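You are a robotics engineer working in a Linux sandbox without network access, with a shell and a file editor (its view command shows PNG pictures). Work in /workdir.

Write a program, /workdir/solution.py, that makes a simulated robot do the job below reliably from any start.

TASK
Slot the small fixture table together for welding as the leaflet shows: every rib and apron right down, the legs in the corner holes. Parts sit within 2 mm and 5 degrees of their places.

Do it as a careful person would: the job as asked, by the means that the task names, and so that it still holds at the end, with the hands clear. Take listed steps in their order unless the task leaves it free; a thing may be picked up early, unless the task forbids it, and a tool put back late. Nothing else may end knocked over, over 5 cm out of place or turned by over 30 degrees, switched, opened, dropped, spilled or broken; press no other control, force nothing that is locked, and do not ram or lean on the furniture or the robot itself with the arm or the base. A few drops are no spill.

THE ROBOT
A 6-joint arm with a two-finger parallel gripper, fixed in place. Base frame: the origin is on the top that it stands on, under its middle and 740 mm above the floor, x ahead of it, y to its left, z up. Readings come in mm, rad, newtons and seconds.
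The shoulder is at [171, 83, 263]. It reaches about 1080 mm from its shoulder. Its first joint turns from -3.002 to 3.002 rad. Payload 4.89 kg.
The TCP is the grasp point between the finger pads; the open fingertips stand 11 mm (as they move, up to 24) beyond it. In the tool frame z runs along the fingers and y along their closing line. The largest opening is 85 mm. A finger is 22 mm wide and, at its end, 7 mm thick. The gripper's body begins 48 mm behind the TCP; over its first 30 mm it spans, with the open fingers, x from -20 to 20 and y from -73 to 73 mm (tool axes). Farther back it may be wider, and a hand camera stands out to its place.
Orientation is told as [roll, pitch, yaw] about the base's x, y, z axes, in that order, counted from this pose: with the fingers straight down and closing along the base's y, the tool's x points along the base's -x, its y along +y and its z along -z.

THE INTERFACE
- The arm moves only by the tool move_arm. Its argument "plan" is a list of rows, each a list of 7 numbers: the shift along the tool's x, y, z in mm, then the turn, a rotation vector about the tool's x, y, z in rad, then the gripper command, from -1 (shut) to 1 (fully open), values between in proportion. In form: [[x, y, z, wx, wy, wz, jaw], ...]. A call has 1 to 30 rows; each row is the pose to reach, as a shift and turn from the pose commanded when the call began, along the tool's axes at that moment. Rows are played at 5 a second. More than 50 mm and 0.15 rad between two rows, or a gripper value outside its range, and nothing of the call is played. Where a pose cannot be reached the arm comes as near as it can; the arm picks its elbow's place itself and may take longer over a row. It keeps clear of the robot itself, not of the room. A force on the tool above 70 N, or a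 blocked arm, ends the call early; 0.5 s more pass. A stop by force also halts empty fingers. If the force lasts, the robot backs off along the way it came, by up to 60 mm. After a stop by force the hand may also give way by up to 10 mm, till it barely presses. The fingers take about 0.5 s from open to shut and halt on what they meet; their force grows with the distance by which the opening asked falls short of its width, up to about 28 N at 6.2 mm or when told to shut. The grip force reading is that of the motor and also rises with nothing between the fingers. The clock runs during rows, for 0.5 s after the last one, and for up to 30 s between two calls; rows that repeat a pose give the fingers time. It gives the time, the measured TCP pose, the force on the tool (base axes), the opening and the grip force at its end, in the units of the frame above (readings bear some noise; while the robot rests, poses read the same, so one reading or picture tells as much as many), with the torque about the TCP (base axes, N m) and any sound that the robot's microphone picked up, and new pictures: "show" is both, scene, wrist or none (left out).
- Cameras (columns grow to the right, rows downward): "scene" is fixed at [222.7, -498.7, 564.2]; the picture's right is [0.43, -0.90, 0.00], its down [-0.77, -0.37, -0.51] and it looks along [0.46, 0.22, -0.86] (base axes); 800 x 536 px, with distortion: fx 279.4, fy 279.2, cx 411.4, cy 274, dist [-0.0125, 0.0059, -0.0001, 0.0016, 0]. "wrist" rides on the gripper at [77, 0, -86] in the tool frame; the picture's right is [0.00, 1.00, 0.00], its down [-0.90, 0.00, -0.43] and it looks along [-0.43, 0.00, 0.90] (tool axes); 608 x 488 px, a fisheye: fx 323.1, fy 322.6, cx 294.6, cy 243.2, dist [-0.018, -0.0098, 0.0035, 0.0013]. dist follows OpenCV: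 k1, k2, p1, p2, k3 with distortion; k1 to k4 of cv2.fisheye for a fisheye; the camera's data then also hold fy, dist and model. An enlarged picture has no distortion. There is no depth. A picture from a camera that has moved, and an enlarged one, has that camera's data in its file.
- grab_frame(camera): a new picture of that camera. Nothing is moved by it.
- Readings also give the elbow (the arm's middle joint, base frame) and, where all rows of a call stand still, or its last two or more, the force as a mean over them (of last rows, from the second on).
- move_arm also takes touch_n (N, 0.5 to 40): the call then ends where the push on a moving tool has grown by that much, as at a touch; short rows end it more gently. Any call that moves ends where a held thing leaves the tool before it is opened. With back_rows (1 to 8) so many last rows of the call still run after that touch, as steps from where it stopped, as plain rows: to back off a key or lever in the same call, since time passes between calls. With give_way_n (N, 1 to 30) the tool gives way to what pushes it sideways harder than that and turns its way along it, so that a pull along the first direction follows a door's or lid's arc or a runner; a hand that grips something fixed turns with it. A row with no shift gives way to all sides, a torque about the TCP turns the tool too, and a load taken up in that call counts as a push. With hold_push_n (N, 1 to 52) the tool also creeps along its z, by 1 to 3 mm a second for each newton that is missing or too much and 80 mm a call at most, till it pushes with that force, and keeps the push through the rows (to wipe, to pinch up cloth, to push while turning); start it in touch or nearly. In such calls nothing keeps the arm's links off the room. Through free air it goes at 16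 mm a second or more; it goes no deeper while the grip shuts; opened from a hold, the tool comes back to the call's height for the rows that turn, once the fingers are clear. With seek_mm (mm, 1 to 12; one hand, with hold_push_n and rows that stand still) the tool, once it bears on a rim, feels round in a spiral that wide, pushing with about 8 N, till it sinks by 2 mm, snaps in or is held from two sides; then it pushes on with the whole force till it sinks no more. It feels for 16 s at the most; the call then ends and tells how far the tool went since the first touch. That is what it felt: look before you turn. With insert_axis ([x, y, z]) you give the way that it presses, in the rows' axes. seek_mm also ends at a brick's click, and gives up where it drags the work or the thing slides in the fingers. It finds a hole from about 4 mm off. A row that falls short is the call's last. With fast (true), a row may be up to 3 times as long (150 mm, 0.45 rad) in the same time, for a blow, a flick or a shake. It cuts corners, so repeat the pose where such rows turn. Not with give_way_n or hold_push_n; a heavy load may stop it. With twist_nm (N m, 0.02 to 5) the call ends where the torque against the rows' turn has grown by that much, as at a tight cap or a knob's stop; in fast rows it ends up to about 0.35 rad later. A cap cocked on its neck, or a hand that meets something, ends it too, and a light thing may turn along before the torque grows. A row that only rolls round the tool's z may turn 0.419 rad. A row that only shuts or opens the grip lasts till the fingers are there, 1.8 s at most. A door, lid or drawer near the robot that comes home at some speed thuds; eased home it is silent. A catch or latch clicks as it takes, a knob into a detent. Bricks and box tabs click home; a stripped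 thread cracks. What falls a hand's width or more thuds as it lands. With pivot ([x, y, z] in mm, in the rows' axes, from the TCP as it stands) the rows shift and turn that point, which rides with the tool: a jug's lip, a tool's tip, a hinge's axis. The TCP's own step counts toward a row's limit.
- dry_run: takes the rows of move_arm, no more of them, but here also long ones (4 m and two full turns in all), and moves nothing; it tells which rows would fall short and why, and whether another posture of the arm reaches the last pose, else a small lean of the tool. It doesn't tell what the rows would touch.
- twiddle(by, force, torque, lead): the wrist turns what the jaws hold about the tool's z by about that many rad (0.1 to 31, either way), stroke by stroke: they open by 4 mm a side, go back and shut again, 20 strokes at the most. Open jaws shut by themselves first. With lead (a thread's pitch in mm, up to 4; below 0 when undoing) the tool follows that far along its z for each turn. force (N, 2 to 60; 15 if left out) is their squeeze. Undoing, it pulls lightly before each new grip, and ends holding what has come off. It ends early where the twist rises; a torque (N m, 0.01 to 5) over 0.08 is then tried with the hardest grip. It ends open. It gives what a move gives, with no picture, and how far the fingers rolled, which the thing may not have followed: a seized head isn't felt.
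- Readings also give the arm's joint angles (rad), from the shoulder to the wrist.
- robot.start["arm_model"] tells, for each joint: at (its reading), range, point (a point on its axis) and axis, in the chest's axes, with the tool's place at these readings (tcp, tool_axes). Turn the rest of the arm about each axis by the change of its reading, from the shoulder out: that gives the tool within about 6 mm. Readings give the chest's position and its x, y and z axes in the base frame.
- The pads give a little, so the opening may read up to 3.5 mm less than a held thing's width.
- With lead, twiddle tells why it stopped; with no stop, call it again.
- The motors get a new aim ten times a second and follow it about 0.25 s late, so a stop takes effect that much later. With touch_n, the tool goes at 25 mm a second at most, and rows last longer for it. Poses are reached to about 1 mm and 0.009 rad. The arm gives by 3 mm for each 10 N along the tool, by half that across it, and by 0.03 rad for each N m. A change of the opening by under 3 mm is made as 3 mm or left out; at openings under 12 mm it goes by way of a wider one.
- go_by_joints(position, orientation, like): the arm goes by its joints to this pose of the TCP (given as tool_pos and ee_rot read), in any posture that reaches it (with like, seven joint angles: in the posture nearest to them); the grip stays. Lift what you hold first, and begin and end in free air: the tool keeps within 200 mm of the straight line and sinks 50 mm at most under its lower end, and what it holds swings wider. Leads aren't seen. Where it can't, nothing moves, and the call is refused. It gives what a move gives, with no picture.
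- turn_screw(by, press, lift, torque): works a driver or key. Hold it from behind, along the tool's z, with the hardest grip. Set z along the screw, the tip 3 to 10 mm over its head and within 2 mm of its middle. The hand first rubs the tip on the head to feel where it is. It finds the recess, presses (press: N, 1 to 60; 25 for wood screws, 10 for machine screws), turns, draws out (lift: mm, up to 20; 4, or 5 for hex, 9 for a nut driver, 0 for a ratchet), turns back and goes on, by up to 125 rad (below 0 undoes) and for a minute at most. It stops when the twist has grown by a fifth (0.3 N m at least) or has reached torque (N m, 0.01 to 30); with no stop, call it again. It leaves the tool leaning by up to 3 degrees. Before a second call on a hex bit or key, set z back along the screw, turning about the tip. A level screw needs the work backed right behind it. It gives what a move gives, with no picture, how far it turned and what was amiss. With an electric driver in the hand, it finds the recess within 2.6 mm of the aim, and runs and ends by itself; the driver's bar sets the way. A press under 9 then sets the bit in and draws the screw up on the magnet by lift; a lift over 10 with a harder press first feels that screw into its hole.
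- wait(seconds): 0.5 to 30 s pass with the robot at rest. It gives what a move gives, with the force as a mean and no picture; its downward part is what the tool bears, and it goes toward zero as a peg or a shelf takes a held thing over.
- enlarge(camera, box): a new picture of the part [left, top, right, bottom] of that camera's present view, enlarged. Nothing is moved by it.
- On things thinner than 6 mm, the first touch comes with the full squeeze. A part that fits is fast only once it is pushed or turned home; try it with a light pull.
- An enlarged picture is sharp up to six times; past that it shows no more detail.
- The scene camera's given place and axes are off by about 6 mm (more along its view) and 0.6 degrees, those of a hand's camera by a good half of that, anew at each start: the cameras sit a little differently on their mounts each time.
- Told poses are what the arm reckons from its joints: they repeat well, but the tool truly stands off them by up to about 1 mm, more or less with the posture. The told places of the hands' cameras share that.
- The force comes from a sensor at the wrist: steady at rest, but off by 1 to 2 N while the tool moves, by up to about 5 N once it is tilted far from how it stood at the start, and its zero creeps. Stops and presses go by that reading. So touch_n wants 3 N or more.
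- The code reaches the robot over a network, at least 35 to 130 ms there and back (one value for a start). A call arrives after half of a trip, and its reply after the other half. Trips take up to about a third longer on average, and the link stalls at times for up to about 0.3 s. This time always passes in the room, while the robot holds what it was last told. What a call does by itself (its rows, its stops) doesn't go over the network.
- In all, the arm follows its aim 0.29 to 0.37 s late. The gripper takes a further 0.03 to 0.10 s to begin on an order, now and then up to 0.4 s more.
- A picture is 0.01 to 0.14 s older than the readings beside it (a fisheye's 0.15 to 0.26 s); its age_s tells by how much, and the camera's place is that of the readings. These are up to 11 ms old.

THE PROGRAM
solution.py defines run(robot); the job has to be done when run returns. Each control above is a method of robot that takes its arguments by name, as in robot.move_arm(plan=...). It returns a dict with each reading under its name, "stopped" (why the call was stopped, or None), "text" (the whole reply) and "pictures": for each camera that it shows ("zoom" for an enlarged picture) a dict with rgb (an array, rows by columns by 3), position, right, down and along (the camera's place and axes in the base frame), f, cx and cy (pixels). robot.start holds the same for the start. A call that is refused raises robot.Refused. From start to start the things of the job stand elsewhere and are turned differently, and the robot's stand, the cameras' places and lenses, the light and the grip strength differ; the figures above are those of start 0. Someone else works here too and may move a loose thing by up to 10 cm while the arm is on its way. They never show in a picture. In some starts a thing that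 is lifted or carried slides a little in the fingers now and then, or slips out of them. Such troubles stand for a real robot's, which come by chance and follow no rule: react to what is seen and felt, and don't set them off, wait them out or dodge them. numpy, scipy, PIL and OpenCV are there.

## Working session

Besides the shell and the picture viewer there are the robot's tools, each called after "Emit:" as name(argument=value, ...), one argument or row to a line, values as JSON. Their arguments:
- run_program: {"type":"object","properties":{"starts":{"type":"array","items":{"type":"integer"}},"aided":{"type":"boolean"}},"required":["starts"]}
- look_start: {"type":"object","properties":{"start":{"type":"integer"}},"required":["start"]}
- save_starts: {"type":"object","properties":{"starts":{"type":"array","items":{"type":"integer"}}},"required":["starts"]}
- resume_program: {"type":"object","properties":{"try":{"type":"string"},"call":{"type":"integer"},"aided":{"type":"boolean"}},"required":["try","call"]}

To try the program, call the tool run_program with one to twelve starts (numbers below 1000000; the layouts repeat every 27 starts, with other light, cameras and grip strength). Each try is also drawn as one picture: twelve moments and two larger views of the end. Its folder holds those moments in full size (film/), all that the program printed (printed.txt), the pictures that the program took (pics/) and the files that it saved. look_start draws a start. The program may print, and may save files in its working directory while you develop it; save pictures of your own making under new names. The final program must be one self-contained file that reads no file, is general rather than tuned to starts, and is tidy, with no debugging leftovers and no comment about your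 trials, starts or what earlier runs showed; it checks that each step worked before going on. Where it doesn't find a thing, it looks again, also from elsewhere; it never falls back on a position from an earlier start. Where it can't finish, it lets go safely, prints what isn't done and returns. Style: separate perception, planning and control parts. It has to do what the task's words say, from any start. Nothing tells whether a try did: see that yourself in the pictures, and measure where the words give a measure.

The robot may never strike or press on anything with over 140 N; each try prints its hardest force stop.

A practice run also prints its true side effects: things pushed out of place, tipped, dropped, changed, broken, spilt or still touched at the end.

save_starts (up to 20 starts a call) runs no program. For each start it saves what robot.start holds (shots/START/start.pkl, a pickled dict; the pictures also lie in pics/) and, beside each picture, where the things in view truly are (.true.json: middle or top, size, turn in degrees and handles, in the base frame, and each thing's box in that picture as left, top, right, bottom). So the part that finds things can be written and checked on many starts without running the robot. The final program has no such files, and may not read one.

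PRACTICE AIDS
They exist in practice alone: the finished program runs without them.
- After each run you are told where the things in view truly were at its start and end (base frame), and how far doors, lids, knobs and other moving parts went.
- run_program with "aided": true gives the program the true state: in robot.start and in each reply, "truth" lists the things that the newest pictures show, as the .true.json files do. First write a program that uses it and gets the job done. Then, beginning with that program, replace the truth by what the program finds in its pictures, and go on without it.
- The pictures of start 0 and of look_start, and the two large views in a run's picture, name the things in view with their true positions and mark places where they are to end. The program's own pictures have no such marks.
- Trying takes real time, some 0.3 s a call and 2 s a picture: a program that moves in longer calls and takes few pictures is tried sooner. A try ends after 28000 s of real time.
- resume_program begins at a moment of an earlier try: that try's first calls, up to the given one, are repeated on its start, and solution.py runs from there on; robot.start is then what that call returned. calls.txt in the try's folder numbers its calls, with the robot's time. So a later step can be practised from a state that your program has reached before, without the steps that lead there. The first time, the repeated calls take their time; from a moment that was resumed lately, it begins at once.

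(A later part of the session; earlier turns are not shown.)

```bash
cd /workdir; cat src/65_grasp.py
```

```text
# ======================================================================================
# Planning: grasps
# ======================================================================================

PART_GAP = 17.0  # opening that passes between the parts in a rack
LEG_GAP = 38.0
APPROACH = 45.0
OVERHANG = 14.5  # of a flat part over the bench's edge
GRASP_MARGIN = 1.5


@dataclass(eq=False)
class Grip:
    """A way to hold a thing: the hand's pose in the thing's frame, the opening before, and its drawbacks."""
    hand: Pose
    gap: float
    width: float
    cost: float = 0.0
    seats: bool = False  # a part held so can go straight into its place
    approach: float = APPROACH


class Errand(enum.Enum):
    SEAT = "into its place on the plate"
    EDGE = "over the bench's edge, to be taken anew"
    SHOVE = "a little aside, to make room for the fingers"


@dataclass(eq=False)
class Move:
    """A grip on a part, and the pose that the part is to get by it."""
    grip: Grip
    target: Pose
    errand: Errand


def flipped(pose):
    """The same place for a part, end for end."""
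    return pose.nudged([0, 0, 0, 0, 0, np.pi])


def face_grips(kind):
    """Grips on a part's faces, from its top edge or its bottom edge."""
    best_lean = 0.17 if kind.lengthwise else -0.08  # lets the camera gauge the held part
    sides = combinations((0, np.pi), (0, np.pi))
    for depth, along, lean, gap in combinations((30, 22, 15, 11.5, 8), (0, -6, 6, -25, 25, -50, 50),
                                                (0.17, 0.06, -0.08, -0.25, 0.35), (PART_GAP, 11)):
        axes = hand_axes(0, lean)
        hand = Pose(np.array([along, 0, -depth]) - fingertip(THICKNESS) * axes[:, 2], axes)
        cost = (30 - depth) / 40 + abs(along) / 50 + abs(lean - best_lean) + (PART_GAP - gap) / 20
        for roll, yaw in sides:
            side = Pose(-BODY_HEIGHT * UP * (roll > 0), turn([roll, 0, 0]) @ turn(UP * yaw))
            seats = roll == 0 and abs(along) <= (25 if kind.lengthwise else 6)
            yield Grip(side @ hand, gap, THICKNESS, cost + 2 * (roll > 0), seats, depth + 15)


def pinch_grips(kind, offsets=(0, 12, 25, 40, 55)):
    """Grips across a flat part's width; the shut fingertips end level with its far face."""
    for along, lean, skew, gap in combinations(np.unique([offsets, np.negative(offsets)]), (0, -0.25, 0.25, -0.5, 0.5),
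                                               (0, -0.25, 0.25), (58, 51)):
        on_tab = any(abs(along - tab) < 19 for tab in kind.tabs)
        width = BODY_HEIGHT + TAB_HEIGHT * on_tab
        axes = turn([skew, 0, 0]) @ hand_axes(0, lean)
        sink = THICKNESS / 2 - PAD_WIDTH / 2 * abs(np.sin(lean)) + width / 2 * abs(np.sin(skew))
        hand = Pose(np.array([along, 0, -sink]) - fingertip(width) * axes[:, 2], axes)
        cost = abs(along) / 50 + abs(lean) + 2 * abs(skew) + (58 - gap) / 25
        for roll, yaw in combinations((-np.pi / 2, np.pi / 2), (0, np.pi)):
            side = Pose(-width / 2 * UP, turn([roll, 0, 0]) @ turn(UP * yaw))
            if gap > width + 7:
                yield Grip(side @ hand, gap, width, cost)


def push_grips(part, end):
    """Poses of the shut hand just off one end of a part."""
    tip = part.pose.carry([[end * (part.kind.length / 2 + 17), 0, -BODY_HEIGHT / 2]])[0]
    along = np.arctan2(*part.pose.axes[1::-1, 0])
    for quarters, lean in combinations((1, -1, 0, 2), (0, -0.3, 0.3)):
        axes = hand_axes(along + quarters * np.pi / 2, lean)
        hand = Pose(tip + PAD_WIDTH / 2 * abs(lean) * UP - fingertip(0) * axes[:, 2], axes)
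        yield Grip(part.pose.inverse() @ hand, 0.0, 0.0, abs(lean) + 0.2 * (quarters % 2 == 0))


def hand_fits(reach, hand, gap, solids, lift=0.0, approach=APPROACH):
    """Whether the open hand can come along its fingers to this pose, and then rise by `lift`."""
    way = hand.backed(np.array([0, 0.25, 0.6, 1]) * approach)
    return (reach.allows(way).all() and reach.allows(hand.shifted(lift * UP), 2)
            and clearance(way, body_balls(gap), solids, reach).min() > GRASP_MARGIN)


def fitting_grips(reach, part, grips, solids, most=None):
    """Those of these grips, the best first, with which the hand gets to the part and shuts on nothing else."""
    def cost(grip):
        hand = part.pose @ grip.hand
        return grip.cost + 2 * (not grip.seats) + 0.4 * tilt_of(-hand.axes[:, 2]) + 0.04 * abs(reach.roll(hand) + 0.5)

    for grip in sorted((grip for grip in grips if (part.pose @ grip.hand).axes[2, 2] < 0.1), key=cost)[:most]:
        hand = part.pose @ grip.hand
        if (hand_fits(reach, hand, grip.gap, [*solids, part_solid(part)], 60, grip.approach)
                and clearance(hand.backed(2), body_balls(grip.width), solids) > 0):
            yield grip


def overhanging(place, outward):
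    """The poses of a flat part over the bench's edge: top edge outward first, each with either face up."""
    for z, beyond in ((outward, OVERHANG), (-outward, OVERHANG - BODY_HEIGHT)):
        for x in (np.cross(UP, outward), np.cross(outward, UP)):
            yield Pose(place + beyond * outward + THICKNESS / 2 * UP, axes_of(x, z))


def plan_part_move(reach, part, seat, edge, solids):
    """The best way to bring a part to its seat or else to the bench's `edge`, to be taken anew there; or None."""
    for grip in fitting_grips(reach, part, [*face_grips(part.kind), *([] if part.racked else pinch_grips(part.kind))],
                              solids):
        seats = sorted((seat, flipped(seat)), key=lambda pose: abs(reach.roll(pose @ grip.hand) + 0.5))
        for target in seats if grip.seats else ():
            if hand_fits(reach, target @ grip.hand, PART_GAP, solids, 70):
                return Move(grip, target, Errand.SEAT)
        for target in overhanging(*edge) if edge else ():
            hand = (target @ grip.hand).shifted(2 * UP * (grip.width > THICKNESS))
            if hand_fits(reach, hand, grip.gap, solids, 60, grip.approach):
                return Move(grip, target, Errand.EDGE)
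    return None


def plan_shove(reach, part, solids, chance):
    """A drag by one end, or a push on one end, that slides a part to where it has more room; or None."""
    along = unit(part.pose.axes[:, 0] * [1, 1, 0])
    across, half = np.cross(UP, along), part.kind.length / 2
    points = part_balls(part.kind, part.pose)[:, :3]
    drags = list(itertools.islice(fitting_grips(reach, part, pinch_grips(part.kind, half - np.array([0, 15, 30, 45])),
                                                solids), 12))
    options = [(side * length * across, drags) for side in (-1, 1) for length in (16, 28, 45)]
    for end in (-1, 1):
        pushes = list(fitting_grips(reach, part, push_grips(part, end), solids))
        options += [(-end * length * along, drags + pushes) for length in (35, 55, 80, 110)]
    fallback = None
    for shift, grips in sorted(options, key=lambda option: np.linalg.norm(option[0]) + chance.uniform(0, 25)):
        way = np.outer(np.linspace(0, 1, 12), shift)
        room = np.array([solid.distance(points + way[:, None] + UP).min(1) for solid in solids])
        if (room.min(1) < np.minimum(room[:, 0], 2) - 1.5).any():
            continue
        for grip in grips:
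            hands = (part.pose @ grip.hand).backed(2).shifted(way)
            hands = Pose(hands.position, np.broadcast_to(hands.axes, (len(way), 3, 3)))
            if reach.allows(hands).all() and clearance(hands, body_balls(grip.gap), solids, reach).min() > 0.5:
                move = Move(grip, part.pose.shifted(shift), Errand.SHOVE)
                if any(fitting_grips(reach, Part(part.kind, move.target), pinch_grips(part.kind), solids, 60)):
                    return move
                fallback = fallback or move
                break
    return fallback


def between_pads(held):
    """The pose in the hand that the flat pads leave a part in."""
    x = unit(held.axes[:, 0] * [1, 0, 1])
    return Pose(held.position * [1, 0, 1], axes_of(x, np.cross(x, [0, np.sign(held.axes[1, 1]), 0])))


def leg_in_the_way(legs, part, move):
    """A loose leg that the hand or the part would come too near in this move, or None."""
    balls = np.concatenate([body_balls(move.grip.gap), part_balls(part.kind, move.grip.hand.inverse())])
    ways = [(pose @ move.grip.hand).shifted(np.outer(np.arange(0, 100, 15), UP)) for pose in (part.pose, move.target)]
    for leg in legs:
        if min(clearance(way, balls, [leg_solid(leg)]).min() for way in ways) < 7:
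            return leg
    return None


def plan_press(reach, pose, point, solids):
    """The hand's pose with its shut fingertips on this point of a part's top edge, or None."""
    along = np.arctan2(*pose.axes[1::-1, 0])
    hands = [Pose(point + fingertip(0) * UP, hand_axes(along + yaw)) for yaw in np.array([1, -1, 0.5, -0.5, 1.5, -1.5]) * np.pi / 2]
    return next((hand for hand in hands if hand_fits(reach, hand.shifted(4 * UP), 0.0, solids)), None)


def choose_edge(reach, bench, part):
    """A free place on the bench's front edge where a level hand can take this part, and the way outward; or None."""
    places, outward = bench.ground.front_edge()
    patch = combinations(np.arange(-70, 1, 10), np.arange(-130, 131, 10), [4]) @ bench.ground.frame.axes.T
    grips = [grip for grip in face_grips(part.kind) if grip.approach < OVERHANG + 15][:4]
    for place in sorted(places, key=lambda place: np.linalg.norm(place - bench.plate.centre)):
        free = (min(solid.distance(place + patch).min() for solid in bench.things([part])) > 15
                and bench.ground.distance(place + patch).min() > 3.9
                and bench.ground.holds(place + patch + 15 * outward).all())
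        poses = list(overhanging(place + 6 * outward, outward))[:2]
        if free and all(any(hand_fits(reach, pose @ grip.hand, grip.gap, bench.solids([part]), 150, grip.approach)
                            for grip in grips if grip.seats) for pose in poses):
            return place, outward
    return None


def leg_grips(level):
    """Grips on a leg, for a move in which it is tilted by at most the angle `level`."""
    depths = np.arange(3.0, LEG_LENGTH - SPIGOT_HEIGHT)
    tip = fingertip(2 * LEG_RADIUS)
    for slant in np.radians(np.arange(-135, 136, 15)):
        axes = hand_axes(0, slant)
        for depth, overlap in combinations((10, 16, 24, 32, 40, 48), (-3, 0, 3, 8, 13)):
            hand = Pose(-depth * UP - (tip - overlap) * axes[:, 2], axes)
            x, _, z = hand.inverse().carry(np.outer(depths, -UP)).T
            touching = depths[(np.abs(x) < PAD_WIDTH / 2) & (z < tip) & (z > tip - 36)]
            if len(touching) >= 8:
                weakness = (12 + np.sin(level) * abs(touching.mean() - 39)) / len(touching)
                if weakness < 2.6:
                    yield Grip(hand, LEG_GAP, 2 * LEG_RADIUS, weakness)


def best_spin(reach, leg, hand, gap, solids):
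    """The leg's pose, spun about its axis, that best suits this hand on it, and its cost; or None."""
    spins = np.outer(np.radians(np.arange(0, 360, 7.5)), UP)
    legs = leg @ Pose(np.zeros_like(spins), turn(spins))
    hands = legs @ hand
    usable = (hands.axes[:, 2, 2] < -0.45) & reach.allows(hands) & reach.allows(hands.backed(APPROACH))
    usable &= reach.allows(hands.shifted(60 * UP), 2)
    if usable.any():
        usable[usable] = clearance(hands[usable], body_balls(2 * LEG_RADIUS)[::2], solids) > 1
    if not usable.any():
        return None
    legs, hands = legs[usable], hands[usable]
    room = np.min([clearance(hands.backed(back), body_balls(gap), solids, reach)
                   for back in (0, APPROACH / 2, APPROACH)], 0)
    cost = (tilt_of(-hands.axes[..., 2]) + 2 * np.abs(hands.axes[:, 2, 1]) + 0.06 * np.abs(reach.roll(hands))
            + 2 / np.clip(room, 3, 30) + 0.3 * ~reach.allows(hands.shifted(100 * UP), 25))
    cost[room < 2.5] = np.inf
    return (legs[np.argmin(cost)], cost.min()) if np.isfinite(cost.min()) else None


def plan_leg_move(reach, leg, target, solids, skew=0.0):
    """The best grip to take a leg and set it down at `target`, and both poses as spun for it; or None.

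    With `skew`, the fingers shut askew on a lying leg and so turn it about its middle first.
    """
    middle = leg.backed(LEG_LENGTH / 2)
    turned = Pose(middle.position, turn(UP * skew) @ middle.axes).backed(-LEG_LENGTH / 2)
    gap = LEG_GAP + 28 * abs(skew)
    tilts = tilt_of(np.array([leg.axes[:, 2], target.axes[:, 2]]))

    def least_cost(grip):
        return grip.cost + np.abs(tilt_of(-grip.hand.axes[:, 2]) - tilts).sum()

    best, lowest = None, np.inf
    for grip in sorted(leg_grips(min(tilts.max(), np.pi / 2)), key=least_cost):
        if least_cost(grip) + 0.3 >= lowest:
            break
        if clearance(turned @ grip.hand, body_balls(gap), [leg_solid(leg)]) < 2:
            continue
        pick = best_spin(reach, turned, grip.hand, gap, solids)
        place = pick and best_spin(reach, target, grip.hand, LEG_GAP - 5, solids)
        if place and grip.cost + pick[1] + place[1] < lowest:
            best, lowest = (Grip(grip.hand, gap, grip.width), pick[0], place[0]), grip.cost + pick[1] + place[1]
    return best


def parking_places(reach, bench, leg):
    """Free places for a leg, well away from the plate and the racks, the handiest first."""
    places = bench.ground.open_places(62)
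    room = np.min([solid.distance(places + 20 * UP) for solid in bench.things(but=[leg])], 0)
    cost = (np.abs(np.linalg.norm((places - reach.shoulder)[:, :2], axis=1) - 560) - 2 * np.minimum(room, 130)
            + 0.3 * np.linalg.norm(places - leg.position, axis=1))
    return places[best_apart(places, (cost.max(initial=0) + 1 - cost) * (room > 65), 100, 4)]


def plan_parking(reach, bench, leg):
    """A move that puts a leg aside, upright if it can or else lying ready to be raised; or None."""
    solids = bench.solids(but=[leg])
    places = parking_places(reach, bench, leg)
    for place in places[:2]:
        if plan := plan_leg_move(reach, leg, Pose(place + LEG_LENGTH * UP, np.eye(3)), solids):
            return plan
    for skew in (0, -0.3, 0.3, -0.6, 0.6) if tilt_of(leg.axes[:, 2]) > 1.2 else (0,):
        for place, angle in itertools.product(places[:2], (0, 0.8, -0.8, 1.6, -1.6)):
            axis = heading(reach.bearing(place) + angle)
            target = Pose(place + LEG_RADIUS * UP + LEG_LENGTH / 2 * axis, axes_about(axis))
            if plan := plan_leg_move(reach, leg, target, solids, skew):
                return plan
    return None
```

View /workdir/runs/017_start34/film.png

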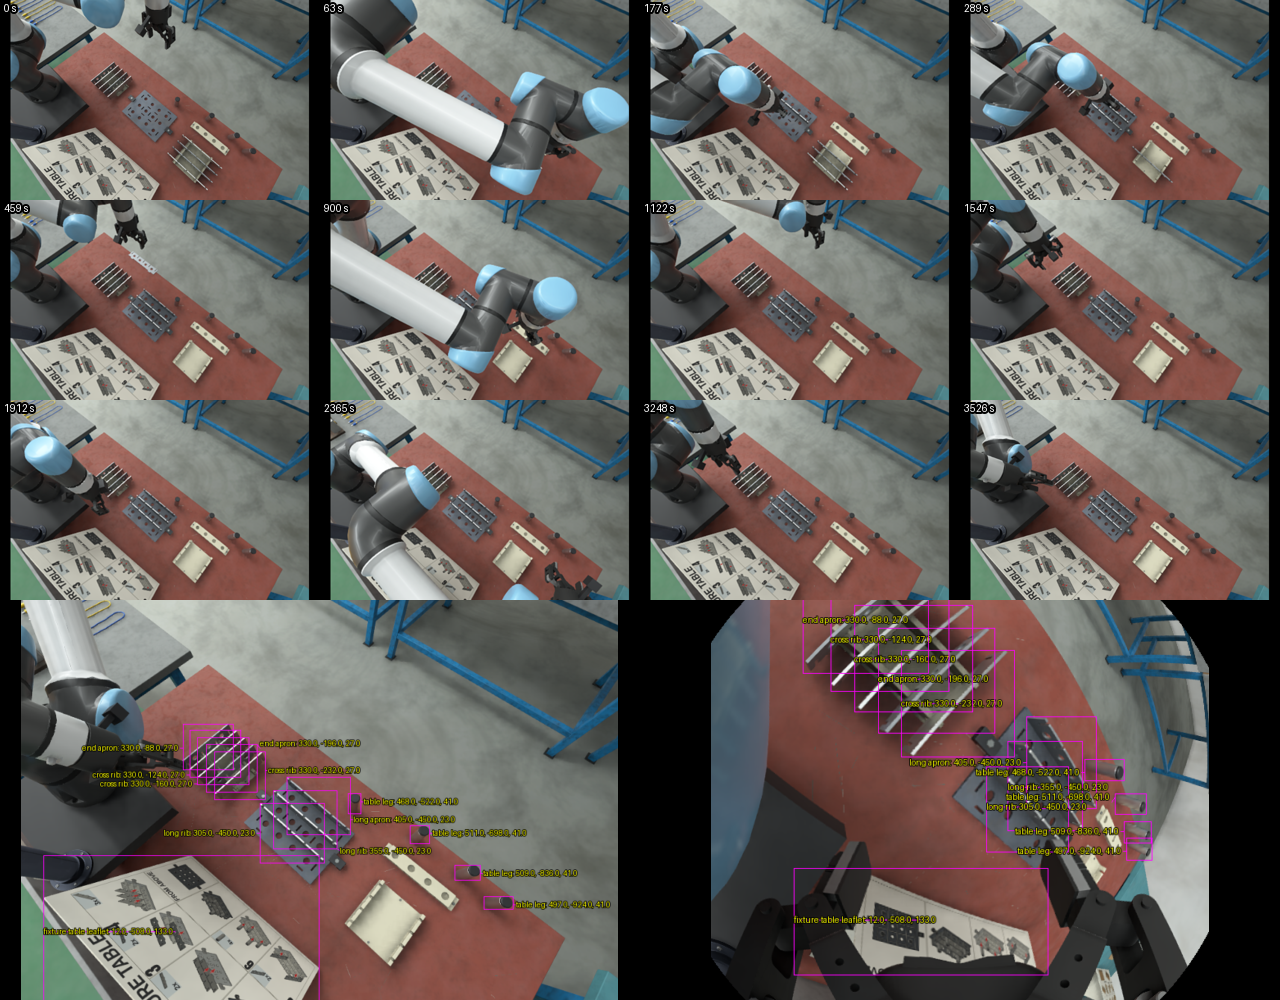

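```bash
cd /workdir; grep -n -E "DROP|SETBACK|STOP" runs/017_start34/trace.txt | cut -c1-220 | tail -14; echo; grep -n -E "DROP|SETBACK|STOP|leg|plan_park" runs/017_start31/trace.txt | cut -c1-240 | head -70
```

```text
38: 128   324 SETBACK the held thing slipped in or out of the fingers [ 262.1 -519.3   78.6]
51: 185   480 DROP advance_part/move_part/slot_in 3 30
52: 186   483 SETBACK the held thing slipped in or out of the fingers [ 581.9 -183.2  145.9]
82: 357  1020 SETBACK no long apron lies where it can be grasped [ 342.5 -449.5  184.9]
97: 448  1314 SETBACK there is no way for the arm to go [ 310.1 -490.4  211.4]
114: 550  1642 SETBACK there is no way for the arm to go [  81.  -455.6  206.9]
129: 638  1936 SETBACK there is no way for the arm to go [ 352.1 -433.5  199.3]
157: 796  2428 SETBACK no long apron lies where it can be grasped [ 342.7 -448.   181.3]
187: 965  2957 SETBACK no long apron lies where it can be grasped [ 344.1 -450.6  184.2]
205:1032  3171 SETBACK no long apron lies where it can be grasped [564.  -17.9 151.3]
222:1136  3509 SETBACK there is no way for the arm to go [ 214.7 -203.1  201. ]
223:1138  3516 SETBACK the arm did not get where it was sent [ 202.  -225.3  221.3]
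224:1140  3519 SETBACK the arm did not get where it was sent [ 202.  -225.3  221.3]
225:1142  3523 SETBACK the arm did not get where it was sent [ 202.  -225.3  221.3]

12:  29    75 find_legs ((P[ 408.6 -836.    83.1], 0.73), (P[ 491.2 -949.5   81.4], 0.68), (P[ 466.3 -669.5   82.8], 0.67), (P[ 412.2 -948.7   81.9], 0.63), (P[ 279.3 -594.2   12.5], 0.51), (P[ 334.  -497.6   12.5], 0.49), (P[ 396.6 -130.6 
13:  33    92 surest_leg P[ 408.6 -836.    83.1] -> P[ 408.  -836.8   81.7] [0. 0. 1.] [0.9s]
14:  39   114 surest_leg P[ 491.2 -949.5   81.4] -> P[ 489.6 -949.9   80.5] [0. 0. 1.] [0.8s]
15:  43   124 surest_leg P[ 466.3 -669.5   82.8] -> P[ 465.9 -670.6   81.3] [0. 0. 1.] [1.0s]
16:  47   134 surest_leg P[ 412.2 -948.7   81.9] -> P[ 410.3 -948.1   81.8] [0. 0. 1.] [1.0s]
18:  53   146 surest_leg P[ 408.  -836.8   81.7] -> P[ 408.1 -836.8   81.9] [0. 0. 1.] [0.9s]
19:  53   146 plan_leg_move (Grip(P[ -0.   -0.  -15.9] z[ 0.  0. -1.]), P[ 408.1 -836.8   81.9], P[ 481.6 -362.4   81.5]) [0.3s]
20:  53   146 plan_parking (Grip(P[ -0.   -0.  -15.9] z[ 0.  0. -1.]), P[ 408.1 -836.8   81.9], P[ 481.6 -362.4   81.5]) [0.3s]
21:  61   168 fit_held_leg [0. 0. 0.] [0.2s]
22:  71   184 surest_leg P[ 481.6 -362.4   81.5] -> P[ 481.1 -361.5   81.3] [0. 0. 1.] [0.8s]
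23:  77   197 surest_leg P[ 481.1 -361.5   81.3] -> P[ 481.  -361.5   81.4] [0. 0. 1.] [0.9s]
30: 101   253 surest_leg P[ 481.  -361.5   81.4] -> P[ 481.  -361.4   81.5] [0. 0. 1.] [0.9s]
41: 139   338 surest_leg P[ 481.  -361.4   81.5] -> P[ 480.8 -361.7   81.5] [0. 0. 1.] [0.9s]
53: 180   438 surest_leg P[ 489.6 -949.9   80.5] -> P[ 489.2 -949.8   81.6] [0. 0. 1.] [0.9s]
54: 184   447 surest_leg P[ 410.3 -948.1   81.8] -> P[ 410.4 -948.    81.8] [0. 0. 1.] [0.9s]
61: 206   516 surest_leg P[ 489.2 -949.8   81.6] -> P[ 489.2 -949.7   81.5] [0. 0. 1.] [1.0s]
62: 210   525 surest_leg P[ 410.4 -948.    81.8] -> P[ 410.4 -948.3   81.6] [0. 0. 1.] [1.0s]
68: 233   579 surest_leg P[ 489.2 -949.7   81.5] -> P[ 489.  -949.6   81.7] [0. 0. 1.] [1.0s]
69: 237   588 surest_leg P[ 410.4 -948.3   81.6] -> P[ 410.  -948.2   81.5] [0. 0. 1.] [1.0s]
72: 243   607 DROP advance_part/move_part/slot_in 18 30
73: 244   614 SETBACK the held thing slipped in or out of the fingers [ 328.5 -378.6  117.3]
74: 253   634 surest_leg P[ 489.  -949.6   81.7] -> P[ 489.2 -949.4   81.9] [0. 0. 1.] [1.0s]
75: 257   643 surest_leg P[ 410.  -948.2   81.5] -> P[ 410.5 -948.3   81.4] [0. 0. 1.] [1.0s]
89: 307   772 surest_leg P[ 489.2 -949.4   81.9] -> P[ 489.2 -949.6   81.5] [0. 0. 1.] [0.9s]
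90: 311   780 surest_leg P[ 410.5 -948.3   81.4] -> P[ 410.2 -948.2   81.4] [0. 0. 1.] [1.0s]
97: 334   837 surest_leg P[ 489.2 -949.6   81.5] -> P[ 489.1 -949.8   81.4] [0. 0. 1.] [0.9s]
98: 338   846 surest_leg P[ 410.2 -948.2   81.4] -> P[ 410.2 -948.2   81.4] [0. 0. 1.] [0.9s]
99: 342   855 surest_leg P[ 465.9 -670.6   81.3] -> P[ 465.7 -670.6   81.7] [0. 0. 1.] [0.8s]
100: 342   855 plan_leg_move (Grip(P[-0.  -0.  -4.9] z[ 0.  0. -1.]), P[ 465.7 -670.6   81.7], P[ 380.1 -573.7   82. ]) [0.3s]
101: 347   868 DROP advance_leg/set_leg/bring_leg 1 11
102: 348   871 SETBACK the held thing slipped in or out of the fingers [ 448.7 -651.2  142. ]
103: 360   903 surest_leg P[ 489.1 -949.8   81.4] -> P[ 489.7 -949.6   80.7] [0. 0. 1.] [0.8s]
104: 364   912 surest_leg P[ 410.2 -948.2   81.4] -> P[ 411.  -948.2   80.8] [0. 0. 1.] [1.0s]
105: 370   928 find_legs ((P[ 466.6 -670.8   82.6], 0.77), (P[ 390.2 -459.2   34.5], 0.41), (P[ 365.5 -615.1   78.9], 0.39), (P[ 263.7 -616.8   12.5], 0.35), (P[ 376.6 -569.8   80.1], 0.35), (P[ 363.7 -573.6  114.4], 0.34), (P[ 304.1 -561.3
106: 374   937 surest_leg P[ 466.6 -670.8   82.6] -> P[ 466.2 -670.8   81.4] [0. 0. 1.] [1.0s]
116: 399   991 surest_leg P[ 480.8 -361.7   81.5] -> P[ 481.  -361.8   81.6] [0. 0. 1.] [0.9s]
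117: 399   991 plan_leg_move (Grip(P[-0.  -0.  -4.9] z[ 0.  0. -1.]), P[ 481.  -361.8   81.6], P[ 380.1 -573.7   82. ]) [0.4s]
118: 404  1006 DROP advance_leg/set_leg/bring_leg 5 17
119: 405  1010 SETBACK the held thing slipped in or out of the fingers [ 436.4 -454.7  141.8]
120: 414  1032 surest_leg P[ 411.  -948.2   80.8] -> P[ 410.4 -948.2   81.7] [0. 0. 1.] [1.0s]
121: 420  1048 find_legs ((P[ 240.1 -546.7   12.5], 0.47), (P[ 292.5 -568.2   12.5], 0.42), (P[ 358.3 -469.2  122.8], 0.40), (P[ 362.  -420.5  119.6], 0.39), (P[ 366.2 -501.8  111.4], 0.37), (P[ 290.2 -412.9   54.5], 0.36), (P[ 322.6 -601.2
122: 424  1058 surest_leg P[ 240.1 -546.7   12.5] -> None None [1.1s]
123: 428  1066 surest_leg P[ 292.5 -568.2   12.5] -> None None [1.1s]
124: 432  1074 surest_leg P[ 358.3 -469.2  122.8] -> None None [1.0s]
125: 436  1082 surest_leg P[ 362.  -420.5  119.6] -> None None [1.0s]
126: 440  1090 surest_leg P[ 366.2 -501.8  111.4] -> None None [0.9s]
127: 444  1099 surest_leg P[ 290.2 -412.9   54.5] -> None None [1.1s]
128: 448  1107 fit_set_leg None [0.2s]
129: 448  1107 surest_leg P[ 318.5 -553.3   81.1] -> None None [1.0s]
130: 458  1127 find_legs ((P[ 466.7 -669.6   83.2], 0.70), (P[ 490.7 -949.1   81.8], 0.69), (P[ 411.7 -948.3   82.2], 0.69), (P[ 388.  -459.5   98.8], 0.55), (P[ 375.6 -358.8  132.6], 0.51), (P[ 396.2 -496.3  117.7], 0.50), (P[ 416.4 -410.5
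131: 462  1140 surest_leg P[ 388.  -459.5   98.8] -> None None [1.0s]
132: 466  1148 surest_leg P[ 375.6 -358.8  132.6] -> None None [0.8s]
133: 470  1157 surest_leg P[ 396.2 -496.3  117.7] -> None None [0.9s]
134: 474  1165 surest_leg P[ 416.4 -410.5   12.5] -> None None [1.1s]
135: 478  1173 surest_leg P[ 371.1 -409.8   46.3] -> None None [1.2s]
136: 490  1200 find_legs ((P[ 490.8 -949.5   82.5], 0.68), (P[ 411.8 -948.    81.6], 0.67), (P[ 466.6 -670.2   82.5], 0.63), (P[ 353.2 -504.5  131.7], 0.52), (P[ 363.8 -480.3  110.4], 0.49), (P[255.9 129.6  73.3], 0.47), (P[ 313.6 -362.1   
137: 494  1215 surest_leg P[ 353.2 -504.5  131.7] -> None None [0.9s]
138: 498  1222 surest_leg P[ 363.8 -480.3  110.4] -> None None [0.9s]
139: 502  1235 surest_leg P[255.9 129.6  73.3] -> None None [0.9s]
140: 506  1245 surest_leg P[ 313.6 -362.1   95.8] -> None None [1.0s]
141: 507  1253 SETBACK the arm did not get where it was sent [197.9 -21.4 218.4]
142: 515  1272 surest_leg P[ 410.4 -948.2   81.7] -> P[ 410.5 -948.3   81.6] [0. 0. 1.] [1.0s]
143: 521  1288 find_legs ((P[ 292.  -568.5   12.5], 0.42), (P[ 360.9 -421.2  116. ], 0.37), (P[ 316.  -558.7   76. ], 0.37), (P[ 358.  -471.4  118.5], 0.35), (P[ 291.  -412.6   55.2], 0.35), (P[ 288.7 -573.3   59.3], 0.35), (P[ 369.4 -604.7
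144: 525  1298 surest_leg P[ 292.  -568.5   12.5] -> None None [1.1s]
145: 529  1307 surest_leg P[ 360.9 -421.2  116. ] -> None None [0.9s]
146: 533  1315 surest_leg P[ 316.  -558.7   76. ] -> None None [1.0s]
147: 537  1324 surest_leg P[ 358.  -471.4  118.5] -> None None [0.9s]
148: 541  1332 surest_leg P[ 291.  -412.6   55.2] -> None None [1.1s]
149: 545  1341 surest_leg P[ 288.7 -573.3   59.3] -> None None [1.1s]
150: 549  1349 surest_leg P[ 369.4 -604.7   12.5] -> None None [1.1s]
```

```bash
cd /workdir; cat src/60_reach.py src/70_arm.py src/75_scout.py
```

```text
# ======================================================================================
# Planning: what the arm reaches and what the hand keeps clear of
# ======================================================================================

TRAVEL_MARGIN = 16.0
BODY_RADIUS = 278.0  # the wrist keeps this far from the first joint's axis
MAST_BEARING = -1.8  # turned farther than this, the arm meets the robot's mast


class Reach:
    """Closed-form kinematics of the arm, in the posture with the elbow up."""

    def __init__(self, start):
        model, chest = start["arm_model"], np.array(start["chest position"], float)
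        points, axes = np.array(model["point"]) + chest, np.array(model["axis"])
        in_plane = points - np.outer(points @ axes[1], axes[1])
        self.shoulder = np.array([*points[0, :2], points[1, 2]])
        self.upper_arm, self.forearm = np.linalg.norm(in_plane[[3, 4]] - in_plane[[1, 3]], axis=1)
        self.side_offset = (points[5] - self.shoulder) @ axes[1]
        self.wrist_length = abs((points[6] - points[5]) @ axes[5])
        self.hand_length = (np.array(model["tcp"]) + chest - points[5]) @ axes[6]

    def wrist(self, position, pointing):
        """The wrist's last joint centre, the axis that leads to it, and the arm's sideways axis."""
        centre = position - self.hand_length * pointing
        x, y, _ = np.moveaxis(centre - self.shoulder, -1, 0)
        bearing = np.arctan2(y, x) - np.arcsin(self.side_offset / np.maximum(np.hypot(x, y), self.side_offset))
        side = np.stack([-np.sin(bearing), np.cos(bearing), 0 * bearing], -1)
        return centre, unit(np.cross(pointing, side)), side

    def bearing(self, place):
        return np.arctan2(*(place - self.shoulder)[1::-1])

    def roll(self, pose):
        """The angle of the last joint."""
        link = self.wrist(pose.position, pose.axes[..., 2])[1]
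        return np.arctan2((pose.axes[..., 1] * link).sum(-1), -(pose.axes[..., 0] * link).sum(-1))

    def rolled(self, position, pointing, roll):
        link = self.wrist(position, pointing)[1]
        x = -np.cos(roll)[..., None] * link - np.sin(roll)[..., None] * np.cross(pointing, link)
        return Pose(position, axes_of(x, pointing))

    def allows(self, pose, spare=6.0):
        centre, link, side = self.wrist(pose.position, pose.axes[..., 2])
        stretch = np.linalg.norm(centre - self.wrist_length * link - self.side_offset * side - self.shoulder, axis=-1)
        sideways = np.abs((pose.axes[..., 2] * side).sum(-1))
        radius = np.linalg.norm((centre - self.shoulder)[..., :2], axis=-1)
        return ((stretch < self.upper_arm + self.forearm - spare) & (stretch > 170 + spare)
                & (radius > BODY_RADIUS + spare) & (np.arctan2(-side[..., 0], side[..., 1]) > MAST_BEARING)
                & (sideways < 0.93 - spare / 200) & (np.abs(self.roll(pose)) < 3.0 - spare / 60))

    def arm_balls(self, pose):
        """Centres of balls of ARM_RADIUS that cover the wrist and the forearm."""
        centre, link, side = self.wrist(pose.position, pose.axes[..., 2])
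        second = centre - self.wrist_length * link
        first = second - self.side_offset * side
        stretch = np.linalg.norm(first - self.shoulder, axis=-1, keepdims=True)
        outward = (first - self.shoulder) / stretch
        out = (stretch ** 2 + self.upper_arm ** 2 - self.forearm ** 2) / (2 * stretch)
        up = np.sqrt(np.maximum(self.upper_arm ** 2 - out ** 2, 0))
        elbow = self.shoulder + out * outward + up * np.cross(outward, side)
        forearm = [first + share * (elbow - first) for share in np.linspace(0, 1, 10)]
        return np.stack([centre, second, *(first + share * self.side_offset * side for share in (0.35, 0.7, -0.15)),
                         *forearm], -2)

    def way_from_mast(self, pose):
        """Poses that tip the hand up by the wrist alone and then swing the arm clear of the mast, if need be."""
        centre, link, side = self.wrist(pose.position, pose.axes[:, 2])
        swing = MAST_BEARING + 0.2 - np.arctan2(-side[0], side[1])
        steps = [(centre - self.wrist_length * link, -0.25 * side)] * 3 + [(self.shoulder, swing / 3 * UP)] * 3
        for pivot, twist in steps if swing > 0.05 else ():
            pose = Pose(pivot + turn(twist) @ (pose.position - pivot), turn(twist) @ pose.axes)
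            yield pose

    def line(self, start, goal, shares):
        """Poses on the straight way between two poses that keeps the last joint within its range."""
        def blend(a, b):
            return a + np.multiply.outer(shares, b - a)

        return self.rolled(blend(start.position, goal.position), unit(blend(start.axes[:, 2], goal.axes[:, 2])),
                           blend(self.roll(start), self.roll(goal)))


def leg_balls(leg):
    depths = np.linspace(LEG_RADIUS, LEG_LENGTH - LEG_RADIUS, 6)
    return np.column_stack([leg.carry(np.outer(depths, -UP)), np.full(6, LEG_RADIUS + 2)])


def part_balls(kind, pose):
    points = combinations(np.linspace(-0.5, 0.5, 23) * kind.length, [0], [-2, -BODY_HEIGHT / 2, -BODY_HEIGHT - 3])
    return np.column_stack([pose.carry(points), np.full(len(points), 2.0)])


def clearance(hands, balls, solids, reach=None):
    """The least distance from these balls of the tool frame (and the arm) to the solids, for each pose."""
    centres, radii = hands.carry(balls[:, :3]), balls[:, 3]
    if reach is not None:
        arm = reach.arm_balls(hands)
        centres = np.concatenate([centres, arm], -2)
        radii = np.concatenate([radii, np.full(arm.shape[-2], ARM_RADIUS)])
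    tracks = centres.reshape(-1, len(radii), 3)
    low, high = tracks.min(0), tracks.max(0)
    spread = np.linalg.norm(high - low, axis=-1) / 2 + radii
    least = np.full(centres.shape[:-2], 50.0)
    for solid in solids:
        close = solid.distance((low + high) / 2) - spread < 50
        if close.any():
            least = np.minimum(least, (solid.distance(centres[..., close, :]) - radii[close]).min(-1))
    return least


def raised(reach, pose, height):
    """This pose lifted to at least `height`, and leant outward as far as the arm then needs."""
    position = pose.position + max(height - pose.position[2], 0) * UP
    easy = 0.6 * heading(reach.bearing(position)) - 0.8 * UP
    for share in np.linspace(0, 1, 11):
        lifted = reach.rolled(position, unit((1 - share) * pose.axes[:, 2] + share * easy), reach.roll(pose))
        if reach.allows(lifted, 2):
            break
    return lifted


def plan_travel(reach, start, goal, balls, solids):
    """The corners of the lowest way from start to goal that passes clear over everything."""
    shares = np.linspace(0, 1, 30)
    best, most = None, -np.inf
    for height in np.arange(min(start.position[2], goal.position[2]), 400, 10.0):
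        first, second = raised(reach, start, height), raised(reach, goal, height)
        middle = reach.line(first, second, np.array(0.5))
        outward = heading(reach.bearing(middle.position))
        detours = ([first, raised(reach, middle.shifted(out * outward), height), second] for out in (0, 100, 200))
        for corners in itertools.chain([[first, second]], detours):
            ways = [reach.line(a, b, shares) for a, b in zip(corners, corners[1:])]
            allowed = np.concatenate([reach.allows(way, 1) for way in ways])
            if allowed[np.argmax(allowed):].all():
                room = min(clearance(way, balls, solids, reach).min() for way in ways)
                if room > TRAVEL_MARGIN:
                    return [*corners, goal]
                if room > most + 1:
                    best, most = [*corners, goal], room
                break
    return best


def viewpoints(reach, solids, target, distance, yaws, leans):
    """The reachable and clear hand poses, by these leans and then yaws, that have `target` mid-picture."""
    axes = np.array([hand_axes(yaw, lean) for lean in leans for yaw in yaws])
    hands = Pose(target - axes @ (CAMERA_PLACE + distance * CAMERA_SIGHT), axes)
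    return hands[reach.allows(hands) & (clearance(hands, body_balls(FULL_GAP), solids, reach) > TRAVEL_MARGIN + 2)]


def in_sight(hand, points):
    """Which of these points the camera sees past the fingers."""
    rays = unit(hand.inverse().carry(points) - CAMERA_PLACE)
    return (rays[:, 0] > -0.55 * rays[:, 2]) & (rays @ CAMERA_SIGHT > 0.76)


def spread_viewpoints(reach, solids, target, distance, count, start):
    """Hand poses that look down on `target` from well-spread sides, in a handy order."""
    hands = viewpoints(reach, solids, target, distance, np.radians(np.arange(0, 360, 15)),
                       (0.1, -0.05, -0.2, -0.35, -0.5, 0.75, 0.9))
    if not len(hands.position):
        return []
    sights, rolls = hands.swing([CAMERA_SIGHT])[:, 0], reach.roll(hands)
    cost = np.abs(tilt_of(-sights) - 0.42) + 0.3 * tilt_of(-hands.axes[..., 2]) + 0.06 * np.abs(rolls - reach.roll(start))
    chosen = []
    for _ in range(count):
        apart = np.linalg.norm(sights[:, None] - sights[chosen], axis=-1).min(1, initial=0.62)
        chosen.append(int(np.argmin(cost - 2 * apart)))
    chosen.sort(key=lambda i: rolls[i], reverse=reach.roll(start) > rolls[chosen].mean())
    return [hands[i] for i in chosen]


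# ======================================================================================
# Control: the arm and the hand camera
# ======================================================================================

class Setback(Exception):
    """A step did not work out; the job looks afresh and tries again."""


class Arm:
    def __init__(self, robot):
        self.robot = robot
        self.reach = Reach(robot.start)
        self.mount = np.zeros(6)
        self.held_width = None
        self._read(robot.start)
        self.aim = self.pose
        self.opening = min(self.gap, FULL_GAP)

    def _read(self, reply):
        self.pose = Pose(np.array(reply["tool_pos"], float),
                         Rotation.from_euler("xyz", reply["ee_rot"]).as_matrix() @ HAND_DOWN)
        self.gap = float(reply["finger_gap"])

    def _is_at(self, pose, distance, angle):
        return (np.abs(self.pose.position - pose.position).max() < distance
                and np.abs(rotvec(self.pose.axes @ pose.axes.T)).max() < angle)

    def _plan(self, poses):
        jaw = float(np.clip(2 * self.opening / FULL_GAP - 1, -1, 1))
        steps = [self.aim.inverse() @ pose for pose in poses]
        return [[*map(float, step.position), *map(float, rotvec(step.axes)), jaw] for step in steps]

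    def _play(self, poses, **options):
        """Plays the poses as rows; tells whether all of them ran."""
        for first in range(0, len(poses), 30):
            batch = poses[first:first + 30]
            try:
                reply = self.robot.move_arm(plan=self._plan(batch), **options)
            except self.robot.Refused as refusal:
                raise Setback(f"a move was refused: {refusal}") from refusal
            self._read(reply)
            ran = not reply["stopped"] and "out of reach" not in reply["text"]
            self.aim = batch[-1] if ran and self._is_at(batch[-1], 6, 0.05) else self.pose
            if self.held_width and abs(self.gap - self.held_width) > 2.5:
                self.held_width = self.gap if self.gap > 1.5 else None
                raise Setback("the held thing slipped in or out of the fingers")
            if not ran:
                return False
        return True

    def _rows(self, start, goal, step):
        """Rows from start to goal, at most `step` apart, that begin and end gently."""
        for count in itertools.count(1):
            shares = np.arange(count + 1) / count
            line = self.reach.line(start, goal, shares - 0.09 * np.sin(2 * np.pi * shares))
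            turns = rotvec(np.swapaxes(line.axes[:-1], 1, 2) @ line.axes[1:])
            if (np.linalg.norm(np.diff(line.position, axis=0), axis=1).max() <= step
                    and np.linalg.norm(turns, axis=1).max() <= 0.14):
                return [line[i] for i in range(1, count + 1)]

    def move(self, *goals, step=45.0):
        """Goes through these poses in free air and comes to rest at the last."""
        rows = [row for start, goal in zip((self.aim, *goals), goals) for row in self._rows(start, goal, step)]
        if not self._play(rows + rows[-1:]):
            raise Setback("the arm did not get where it was sent")

    def settle(self, goal, step=15.0):
        """Goes to a pose as exactly as the arm's smallest steps allow."""
        self.move(goal, step=step)
        if not self._is_at(goal, 0.8, 0.007):
            shift, twist = goal.position - self.pose.position, rotvec(goal.axes @ self.pose.axes.T)
            self.move(Pose(goal.position + shift * (np.abs(shift) > 0.7),
                           turn(twist * (np.abs(twist) > 0.006)) @ goal.axes))
            self.aim = goal

    def feel(self, goal, force, step=5.0):
        """Goes slowly towards a pose; tells whether it touched something on the way."""
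        return not self._play(self._rows(self.aim, goal, step), touch_n=force)

    def seek_down(self, force, width):
        """Pushes straight down with this force and feels round for the way in."""
        self._play([self.aim] * 4, hold_push_n=force, seek_mm=width, insert_axis=list(map(float, -self.aim.axes[2])))
        self.aim = self.pose

    def open(self, gap):
        self.held_width = None
        self.opening = gap
        self._play([self.aim] * 3)

    def grip(self, widths):
        """Shuts the fingers on a thing of one of these widths."""
        gap, self.opening = self.opening, 0.0
        self._play([self.aim] * 4)
        if self.gap < 1.5 or not any(-3.6 < self.gap - width < 2.5 for width in widths):
            self.open(gap)
            raise Setback("the fingers did not close on the thing")
        self.held_width = self.gap

    def travel(self, goal, solids, gap=None, load=None):
        """Goes to a pose over all these solids, with the `load` balls in hand or else to arrive with this gap."""
        if gap is not None and gap < self.opening:
            self.opening = gap
        balls = [body_balls(round(self.gap)), body_balls(self.opening) if load is None else load]
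        way = plan_travel(self.reach, self.aim, goal, np.concatenate(balls), solids)
        if way is None:
            raise Setback("there is no way for the arm to go")
        self.move(*way, step=45.0 if load is None else 30.0)
        if gap is not None and gap > self.opening:
            self.open(gap)

    def look_at_scene(self):
        return View(self.robot.grab_frame(camera="scene")["pictures"]["scene"])

    def look(self, box=None):
        """A new picture of the hand camera, enlarged if a box is given."""
        reply = self.robot.enlarge(camera="wrist", box=list(box)) if box else self.robot.grab_frame(camera="wrist")
        view = View(reply["pictures"]["zoom" if box else "wrist"], self.mount)
        balls = hand_balls(self.gap)
        view.hide(self.pose.carry(balls[:, :3]), balls[:, 3] + 1.5)
        return view


# ======================================================================================
# Control: looking about
# ======================================================================================

WIDE_BOX = (125, 60, 465, 400)
SIDE_BOX = (140, 90, 450, 370)
CLOSE_BOX = (185, 130, 405, 350)
AHEAD_BOX = (175, 0, 415, 320)
HELD_BOX = (145, 90, 445, 390)
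LOOKOUT_HEIGHT = 370.0
# Places to survey the bench from, as (u, v) of the plate.
SURVEY = ((-400, -70), (-250, -150), (-80, -50), (110, -130), (300, -40))
WIDER_SURVEY = ((480, -130), (200, 80), (-20, -200), (-230, 80), (-420, -190), (-520, 40))


class Scout:
    """Moves the hand camera about and keeps the record of the bench up to date."""

    def __init__(self, arm):
        self.arm, self.reach = arm, arm.reach
        self.bench = None
        self.last_seen = None  # where to begin the search for a lost thing

    def look_from(self, hand, box=None):
        self.arm.travel(hand, self.bench.solids(), FULL_GAP)
        return self.arm.look(box)

    def look_at(self, target, distance, yaws, leans, box=None):
        """A picture from the first of these hand poses that can be taken up, or None."""
        hands = viewpoints(self.reach, self.bench.solids(), target, distance, yaws, leans)
        return self.look_from(hands[0], box) if len(hands.position) else None

    def look_round(self, target, distance, count, box):
        hands = spread_viewpoints(self.reach, self.bench.solids(), target, distance, count, self.arm.aim)
        return [self.look_from(hand, box) for hand in hands]

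    def overview(self, target):
        """A list of one wide picture from high above, or of none."""
        yaws = self.reach.bearing(target) - np.array([2.6, 1.6, 0])
        for distance in (380, 340, 300):
            if view := self.look_at(target, distance, yaws, (0.44, 0.55, 0.3)):
                return [view]
        return []

    def survey(self, places):
        return [view for place in places for view in self.overview(self.bench.plate.at(*place))]

    def rise(self):
        """Lifts the hand over everything on the bench."""
        way = [self.arm.aim, *self.reach.way_from_mast(self.arm.aim)]
        self.arm.move(*way, raised(self.reach, way[-1], LOOKOUT_HEIGHT))
        self.arm.open(FULL_GAP)

    def find_plate(self):
        """Finds the plate with the scene camera, or else from lookouts on an arc round the robot."""
        self.rise()
        axis = self.reach.shoulder * [1, 1, 0]
        plate = find_plate(self.arm.look_at_scene(), axis, 900)
        bearings = iter(np.arange(MAST_BEARING + 0.5, 1.5, 0.4))
        while not plate:
            if (bearing := next(bearings, None)) is None:
                raise Setback("the top plate is nowhere to be seen")
            self.arm.move(Pose(axis + 590 * heading(bearing) + LOOKOUT_HEIGHT * UP, hand_axes(bearing + 0.9, 0.3)))
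            plate = find_plate(self.arm.look(), self.arm.pose.position, 400)
        return self.facing_robot(plate)

    def facing_robot(self, plate):
        """The plate, counted so that its v points to the robot's side."""
        away = (self.reach.shoulder - plate.centre) @ heading(plate.yaw + np.pi / 2) < 0
        return Plate(plate.centre, plate.yaw + np.pi * away)

    def face_leaflet(self):
        """A picture of the plate and the leaflet behind it; puts the plate's place right."""
        plate = self.bench.plate
        yaws = plate.yaw - np.pi / 2 + np.array([0, -0.3, 0.3])
        view = self.look_at(plate.at(0, 150), 460, yaws, (0.65, 0.55, 0.45))
        if not (plate := view and find_plate(view, plate.centre, 120)):
            raise Setback("the hand camera does not show the top plate")
        self.bench = Bench(self.facing_robot(plate))
        return view

    def calibrate(self):
        """Fits the camera's mount and the plate's exact place to close pictures from four sides."""
        plate, views = self.bench.plate, []
        for distance in (260, 230):
            for quarter, (u, v) in enumerate(((50, 0), (-40, -30), (30, 30), (-50, -30))):
                yaws = plate.yaw - quarter * np.pi / 2 + np.array([0, -0.3, 0.3, -0.6, 0.6])
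                views.append(self.look_at(plate.at(u, v), distance, yaws, (0.21, 0.35), WIDE_BOX))
            views = [view for view in views if view]
            if len(views) >= 3:
                mount, fitted, share = calibrate(views, plate)
                if share > 0.5:
                    return mount, fitted
        raise Setback("the hand camera could not be calibrated on the plate")

    def get_bearings(self):
        """Finds the plate, the racks and the legs."""
        self.bench = Bench(self.find_plate())
        views = [self.face_leaflet(), *self.survey(SURVEY)]
        leaflet = find_leaflet(views, self.bench.plate)
        self.bench.fixtures += leaflet
        self.bench.ground.add(views, self.bench.things())
        self.arm.mount, plate = self.calibrate()
        for view in views:
            view.set_mount(self.arm.mount)
        self.bench = Bench(plate)
        rows = [[Part(kinds[0], pose) for pose in find_rack(views, plate, kinds)] for kinds in RACKS]
        self.bench.fixtures += leaflet + [solid for row in rows for solid in rack_solids(row)]
        self.bench.ground.add(views, self.bench.things())
        for kinds, row in zip(RACKS, rows):
            self.read_rack(kinds, [part.pose for part in row])
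        self.add_legs(views)
        self.last_seen = plate.centre

    def read_rack(self, kinds, poses):
        """Tells the ribs from the aprons in a rack by the holes that show from the side."""
        rib, apron = kinds
        middle = np.mean([pose.position for pose in poses], 0) - 15 * UP
        across = np.arctan2(*poses[0].axes[1::-1, 1])
        sides = sorted((across, across + np.pi), key=lambda yaw: abs(wrap(yaw - self.reach.bearing(middle) + 0.5)))
        parts = []
        for yaw in sides:
            if view := self.look_at(middle, 300, yaw + np.array([0, 0.3, -0.3]), (-0.15, -0.05), SIDE_BOX):
                fits = [fit_racked_part([view], rib, pose) for pose in poses]
                found = [Part(apron if hole_support(view, apron, pose) > 0.17 else rib, pose, True)
                         for pose, share in fits if share > 0.35]
                if len(found) > len(parts) and all(sum(p.kind is kind for p in found) <= len(kind.places) for kind in kinds):
                    parts = found
            if len(parts) == len(poses):
                break
        self.bench.parts += parts

    def is_new_leg(self, caps):
        """Whether the cap of a leg that is not yet known could be at these places."""
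        free = [solid.distance(caps) > 4 for solid in self.bench.things()]
        return np.all([self.bench.ground.holds(caps), *free], 0)

    def inspect_leg(self, guess):
        """The leg that is at or near this pose, as close pictures show it; or None."""
        def wanted(caps):
            return (np.linalg.norm(caps - guess.position, axis=-1) < 50) & self.is_new_leg(caps)

        views = self.look_round(guess.backed(30).position, 240, 2, CLOSE_BOX)
        if len(views) < 2:
            return None
        if self.bench.over_plate(guess.position) and tilt_of(guess.axes[:, 2]) < 0.1:
            socket = Pose(np.array([*guess.position[:2], LEG_LENGTH]), np.eye(3))
            return fit_set_leg(views, socket) or surest_leg(views, guess, wanted)
        leg = surest_leg(views, guess, wanted)
        self.bench.ground.add(views, [*self.bench.things(), *([leg_solid(leg)] if leg else [])])
        return leg

    def add_legs(self, views):
        """Has a close look at what these pictures show as legs, till all legs are known."""
        for guess, support in find_legs(views, self.is_new_leg) if len(views) > 1 else ():
            if self.bench.missing_legs() and support > 0.3 and self.is_new_leg(guess.position):
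                if leg := self.inspect_leg(guess):
                    self.bench.legs.append(leg)

    def reinspect_leg(self, leg):
        """Replaces a loose leg's record by a fresh one, which it returns; None if the leg is gone."""
        self.bench.legs.remove(leg)
        if fresh := self.inspect_leg(leg):
            self.bench.legs.append(fresh)
        else:
            self.last_seen = leg.position
        return fresh

    def glance_at_legs(self):
        """Makes sure that the loose legs are still where they were."""
        legs = list(self.bench.legs)
        if not legs:
            return
        caps, axes = np.array([leg.position for leg in legs]), np.array([leg.axes[:, 2] for leg in legs])
        middle = (caps.min(0) + caps.max(0)) * [0.5, 0.5, 0]
        yaws = self.reach.bearing(middle) - self.reach.roll(self.arm.aim) + sorted(span(3, 0.5), key=abs)
        hands = viewpoints(self.reach, self.bench.solids(), middle, 400, yaws, (0.3, 0.44, 0.15))
        hand = max(hands, key=lambda hand: in_sight(hand, caps).sum(), default=None)
        supports = leg_support([self.look_from(hand)], caps, axes, 1.5) if hand else np.zeros(len(legs))
        for leg, support in zip(legs, supports):
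            if support < 0.3:
                self.reinspect_leg(leg)

    def forget(self, parts):
        """Strikes these parts, which may have shifted, from the record if they are still loose."""
        for part in parts:
            if part in self.bench.parts:
                self.bench.parts.remove(part)
                self.last_seen = part.pose.position

    def search_places(self):
        """Places to search: where the thing was last seen, then round that, then all over the bench."""
        start = self.last_seen * [1, 1, 0]
        near = [start + 130 * heading(angle) for angle in np.arange(4) * np.pi / 2]
        far = [self.bench.plate.at(u, v, -PLATE_TOP) for u in np.arange(-450, 451, 180) for v in (60, -120)]
        far.sort(key=lambda place: np.linalg.norm(place - start))
        return [place + 20 * UP for place in (start, *near, *far) if place is start or self.bench.ground.holds(place)]

    def search_legs(self):
        for places in (None, SURVEY, WIDER_SURVEY):
            if self.bench.missing_legs():
                self.add_legs(self.survey(places) if places else self.look_round(self.search_places()[0], 300, 3, WIDE_BOX))

    def search_part(self, kind):
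        """Looks for a part of this kind that is not accounted for; tells whether it turned up."""
        known = [self.bench.fixtures[0], *map(part_solid, self.bench.all_parts())]
        for place in self.search_places():
            views = self.look_round(place, 300, 3, WIDE_BOX)
            pose, share = find_stray_part(views, kind, known) if len(views) > 1 else (None, 0)
            if share > 0.45 and np.linalg.norm((middle := pose.backed(BODY_HEIGHT / 2).position) - place) > 45:
                views = self.look_round(middle, 300, 3, WIDE_BOX) or views
                pose, share = max(find_stray_part(views, kind, known), fit_part(views, kind, pose, (2, 2, 2, 0.06, 0.02, 0.02)),
                                  key=lambda fit: fit[1])
            if share > 0.68:
                self.bench.take_in(Part(kind, pose))
                self.bench.ground.add(views, self.bench.things())
                return True
        return False

    def find_edge(self, part):
        """A free place on the bench's front edge, measured closely, and the way outward; or None."""
        if edge := choose_edge(self.reach, self.bench, part):
            place, outward = edge
            yaws = np.arctan2(outward[1], outward[0]) + np.array([0, 0.4, -0.4])
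            view = self.look_at(place, 260, yaws, (0.25, 0.1), SIDE_BOX)
            if edge := view and fit_bench_edge(view, place, outward):
                self.bench.ground.rim = edge
                return edge
        return None

    def gauge(self, part):
        """The pose of a part that was put in its seat, as a picture from the side shows it; or None."""
        across = np.arctan2(*part.pose.axes[1::-1, 1])
        sides = sorted((across, across + np.pi), key=lambda yaw: abs(wrap(yaw - self.reach.bearing(part.pose.position) + 0.5)))
        for yaw in sides:
            if view := self.look_at(part.pose.position, 260, yaw + np.array([0, 0.3, -0.3]), (-0.2, -0.1), SIDE_BOX):
                shift = plate_as_seen(view, self.bench.plate).centre - self.bench.plate.centre
                pose, share = fit_seated_part(view, part.kind, part.pose.shifted(shift))
                if share > 0.5:
                    return pose
        return None
```

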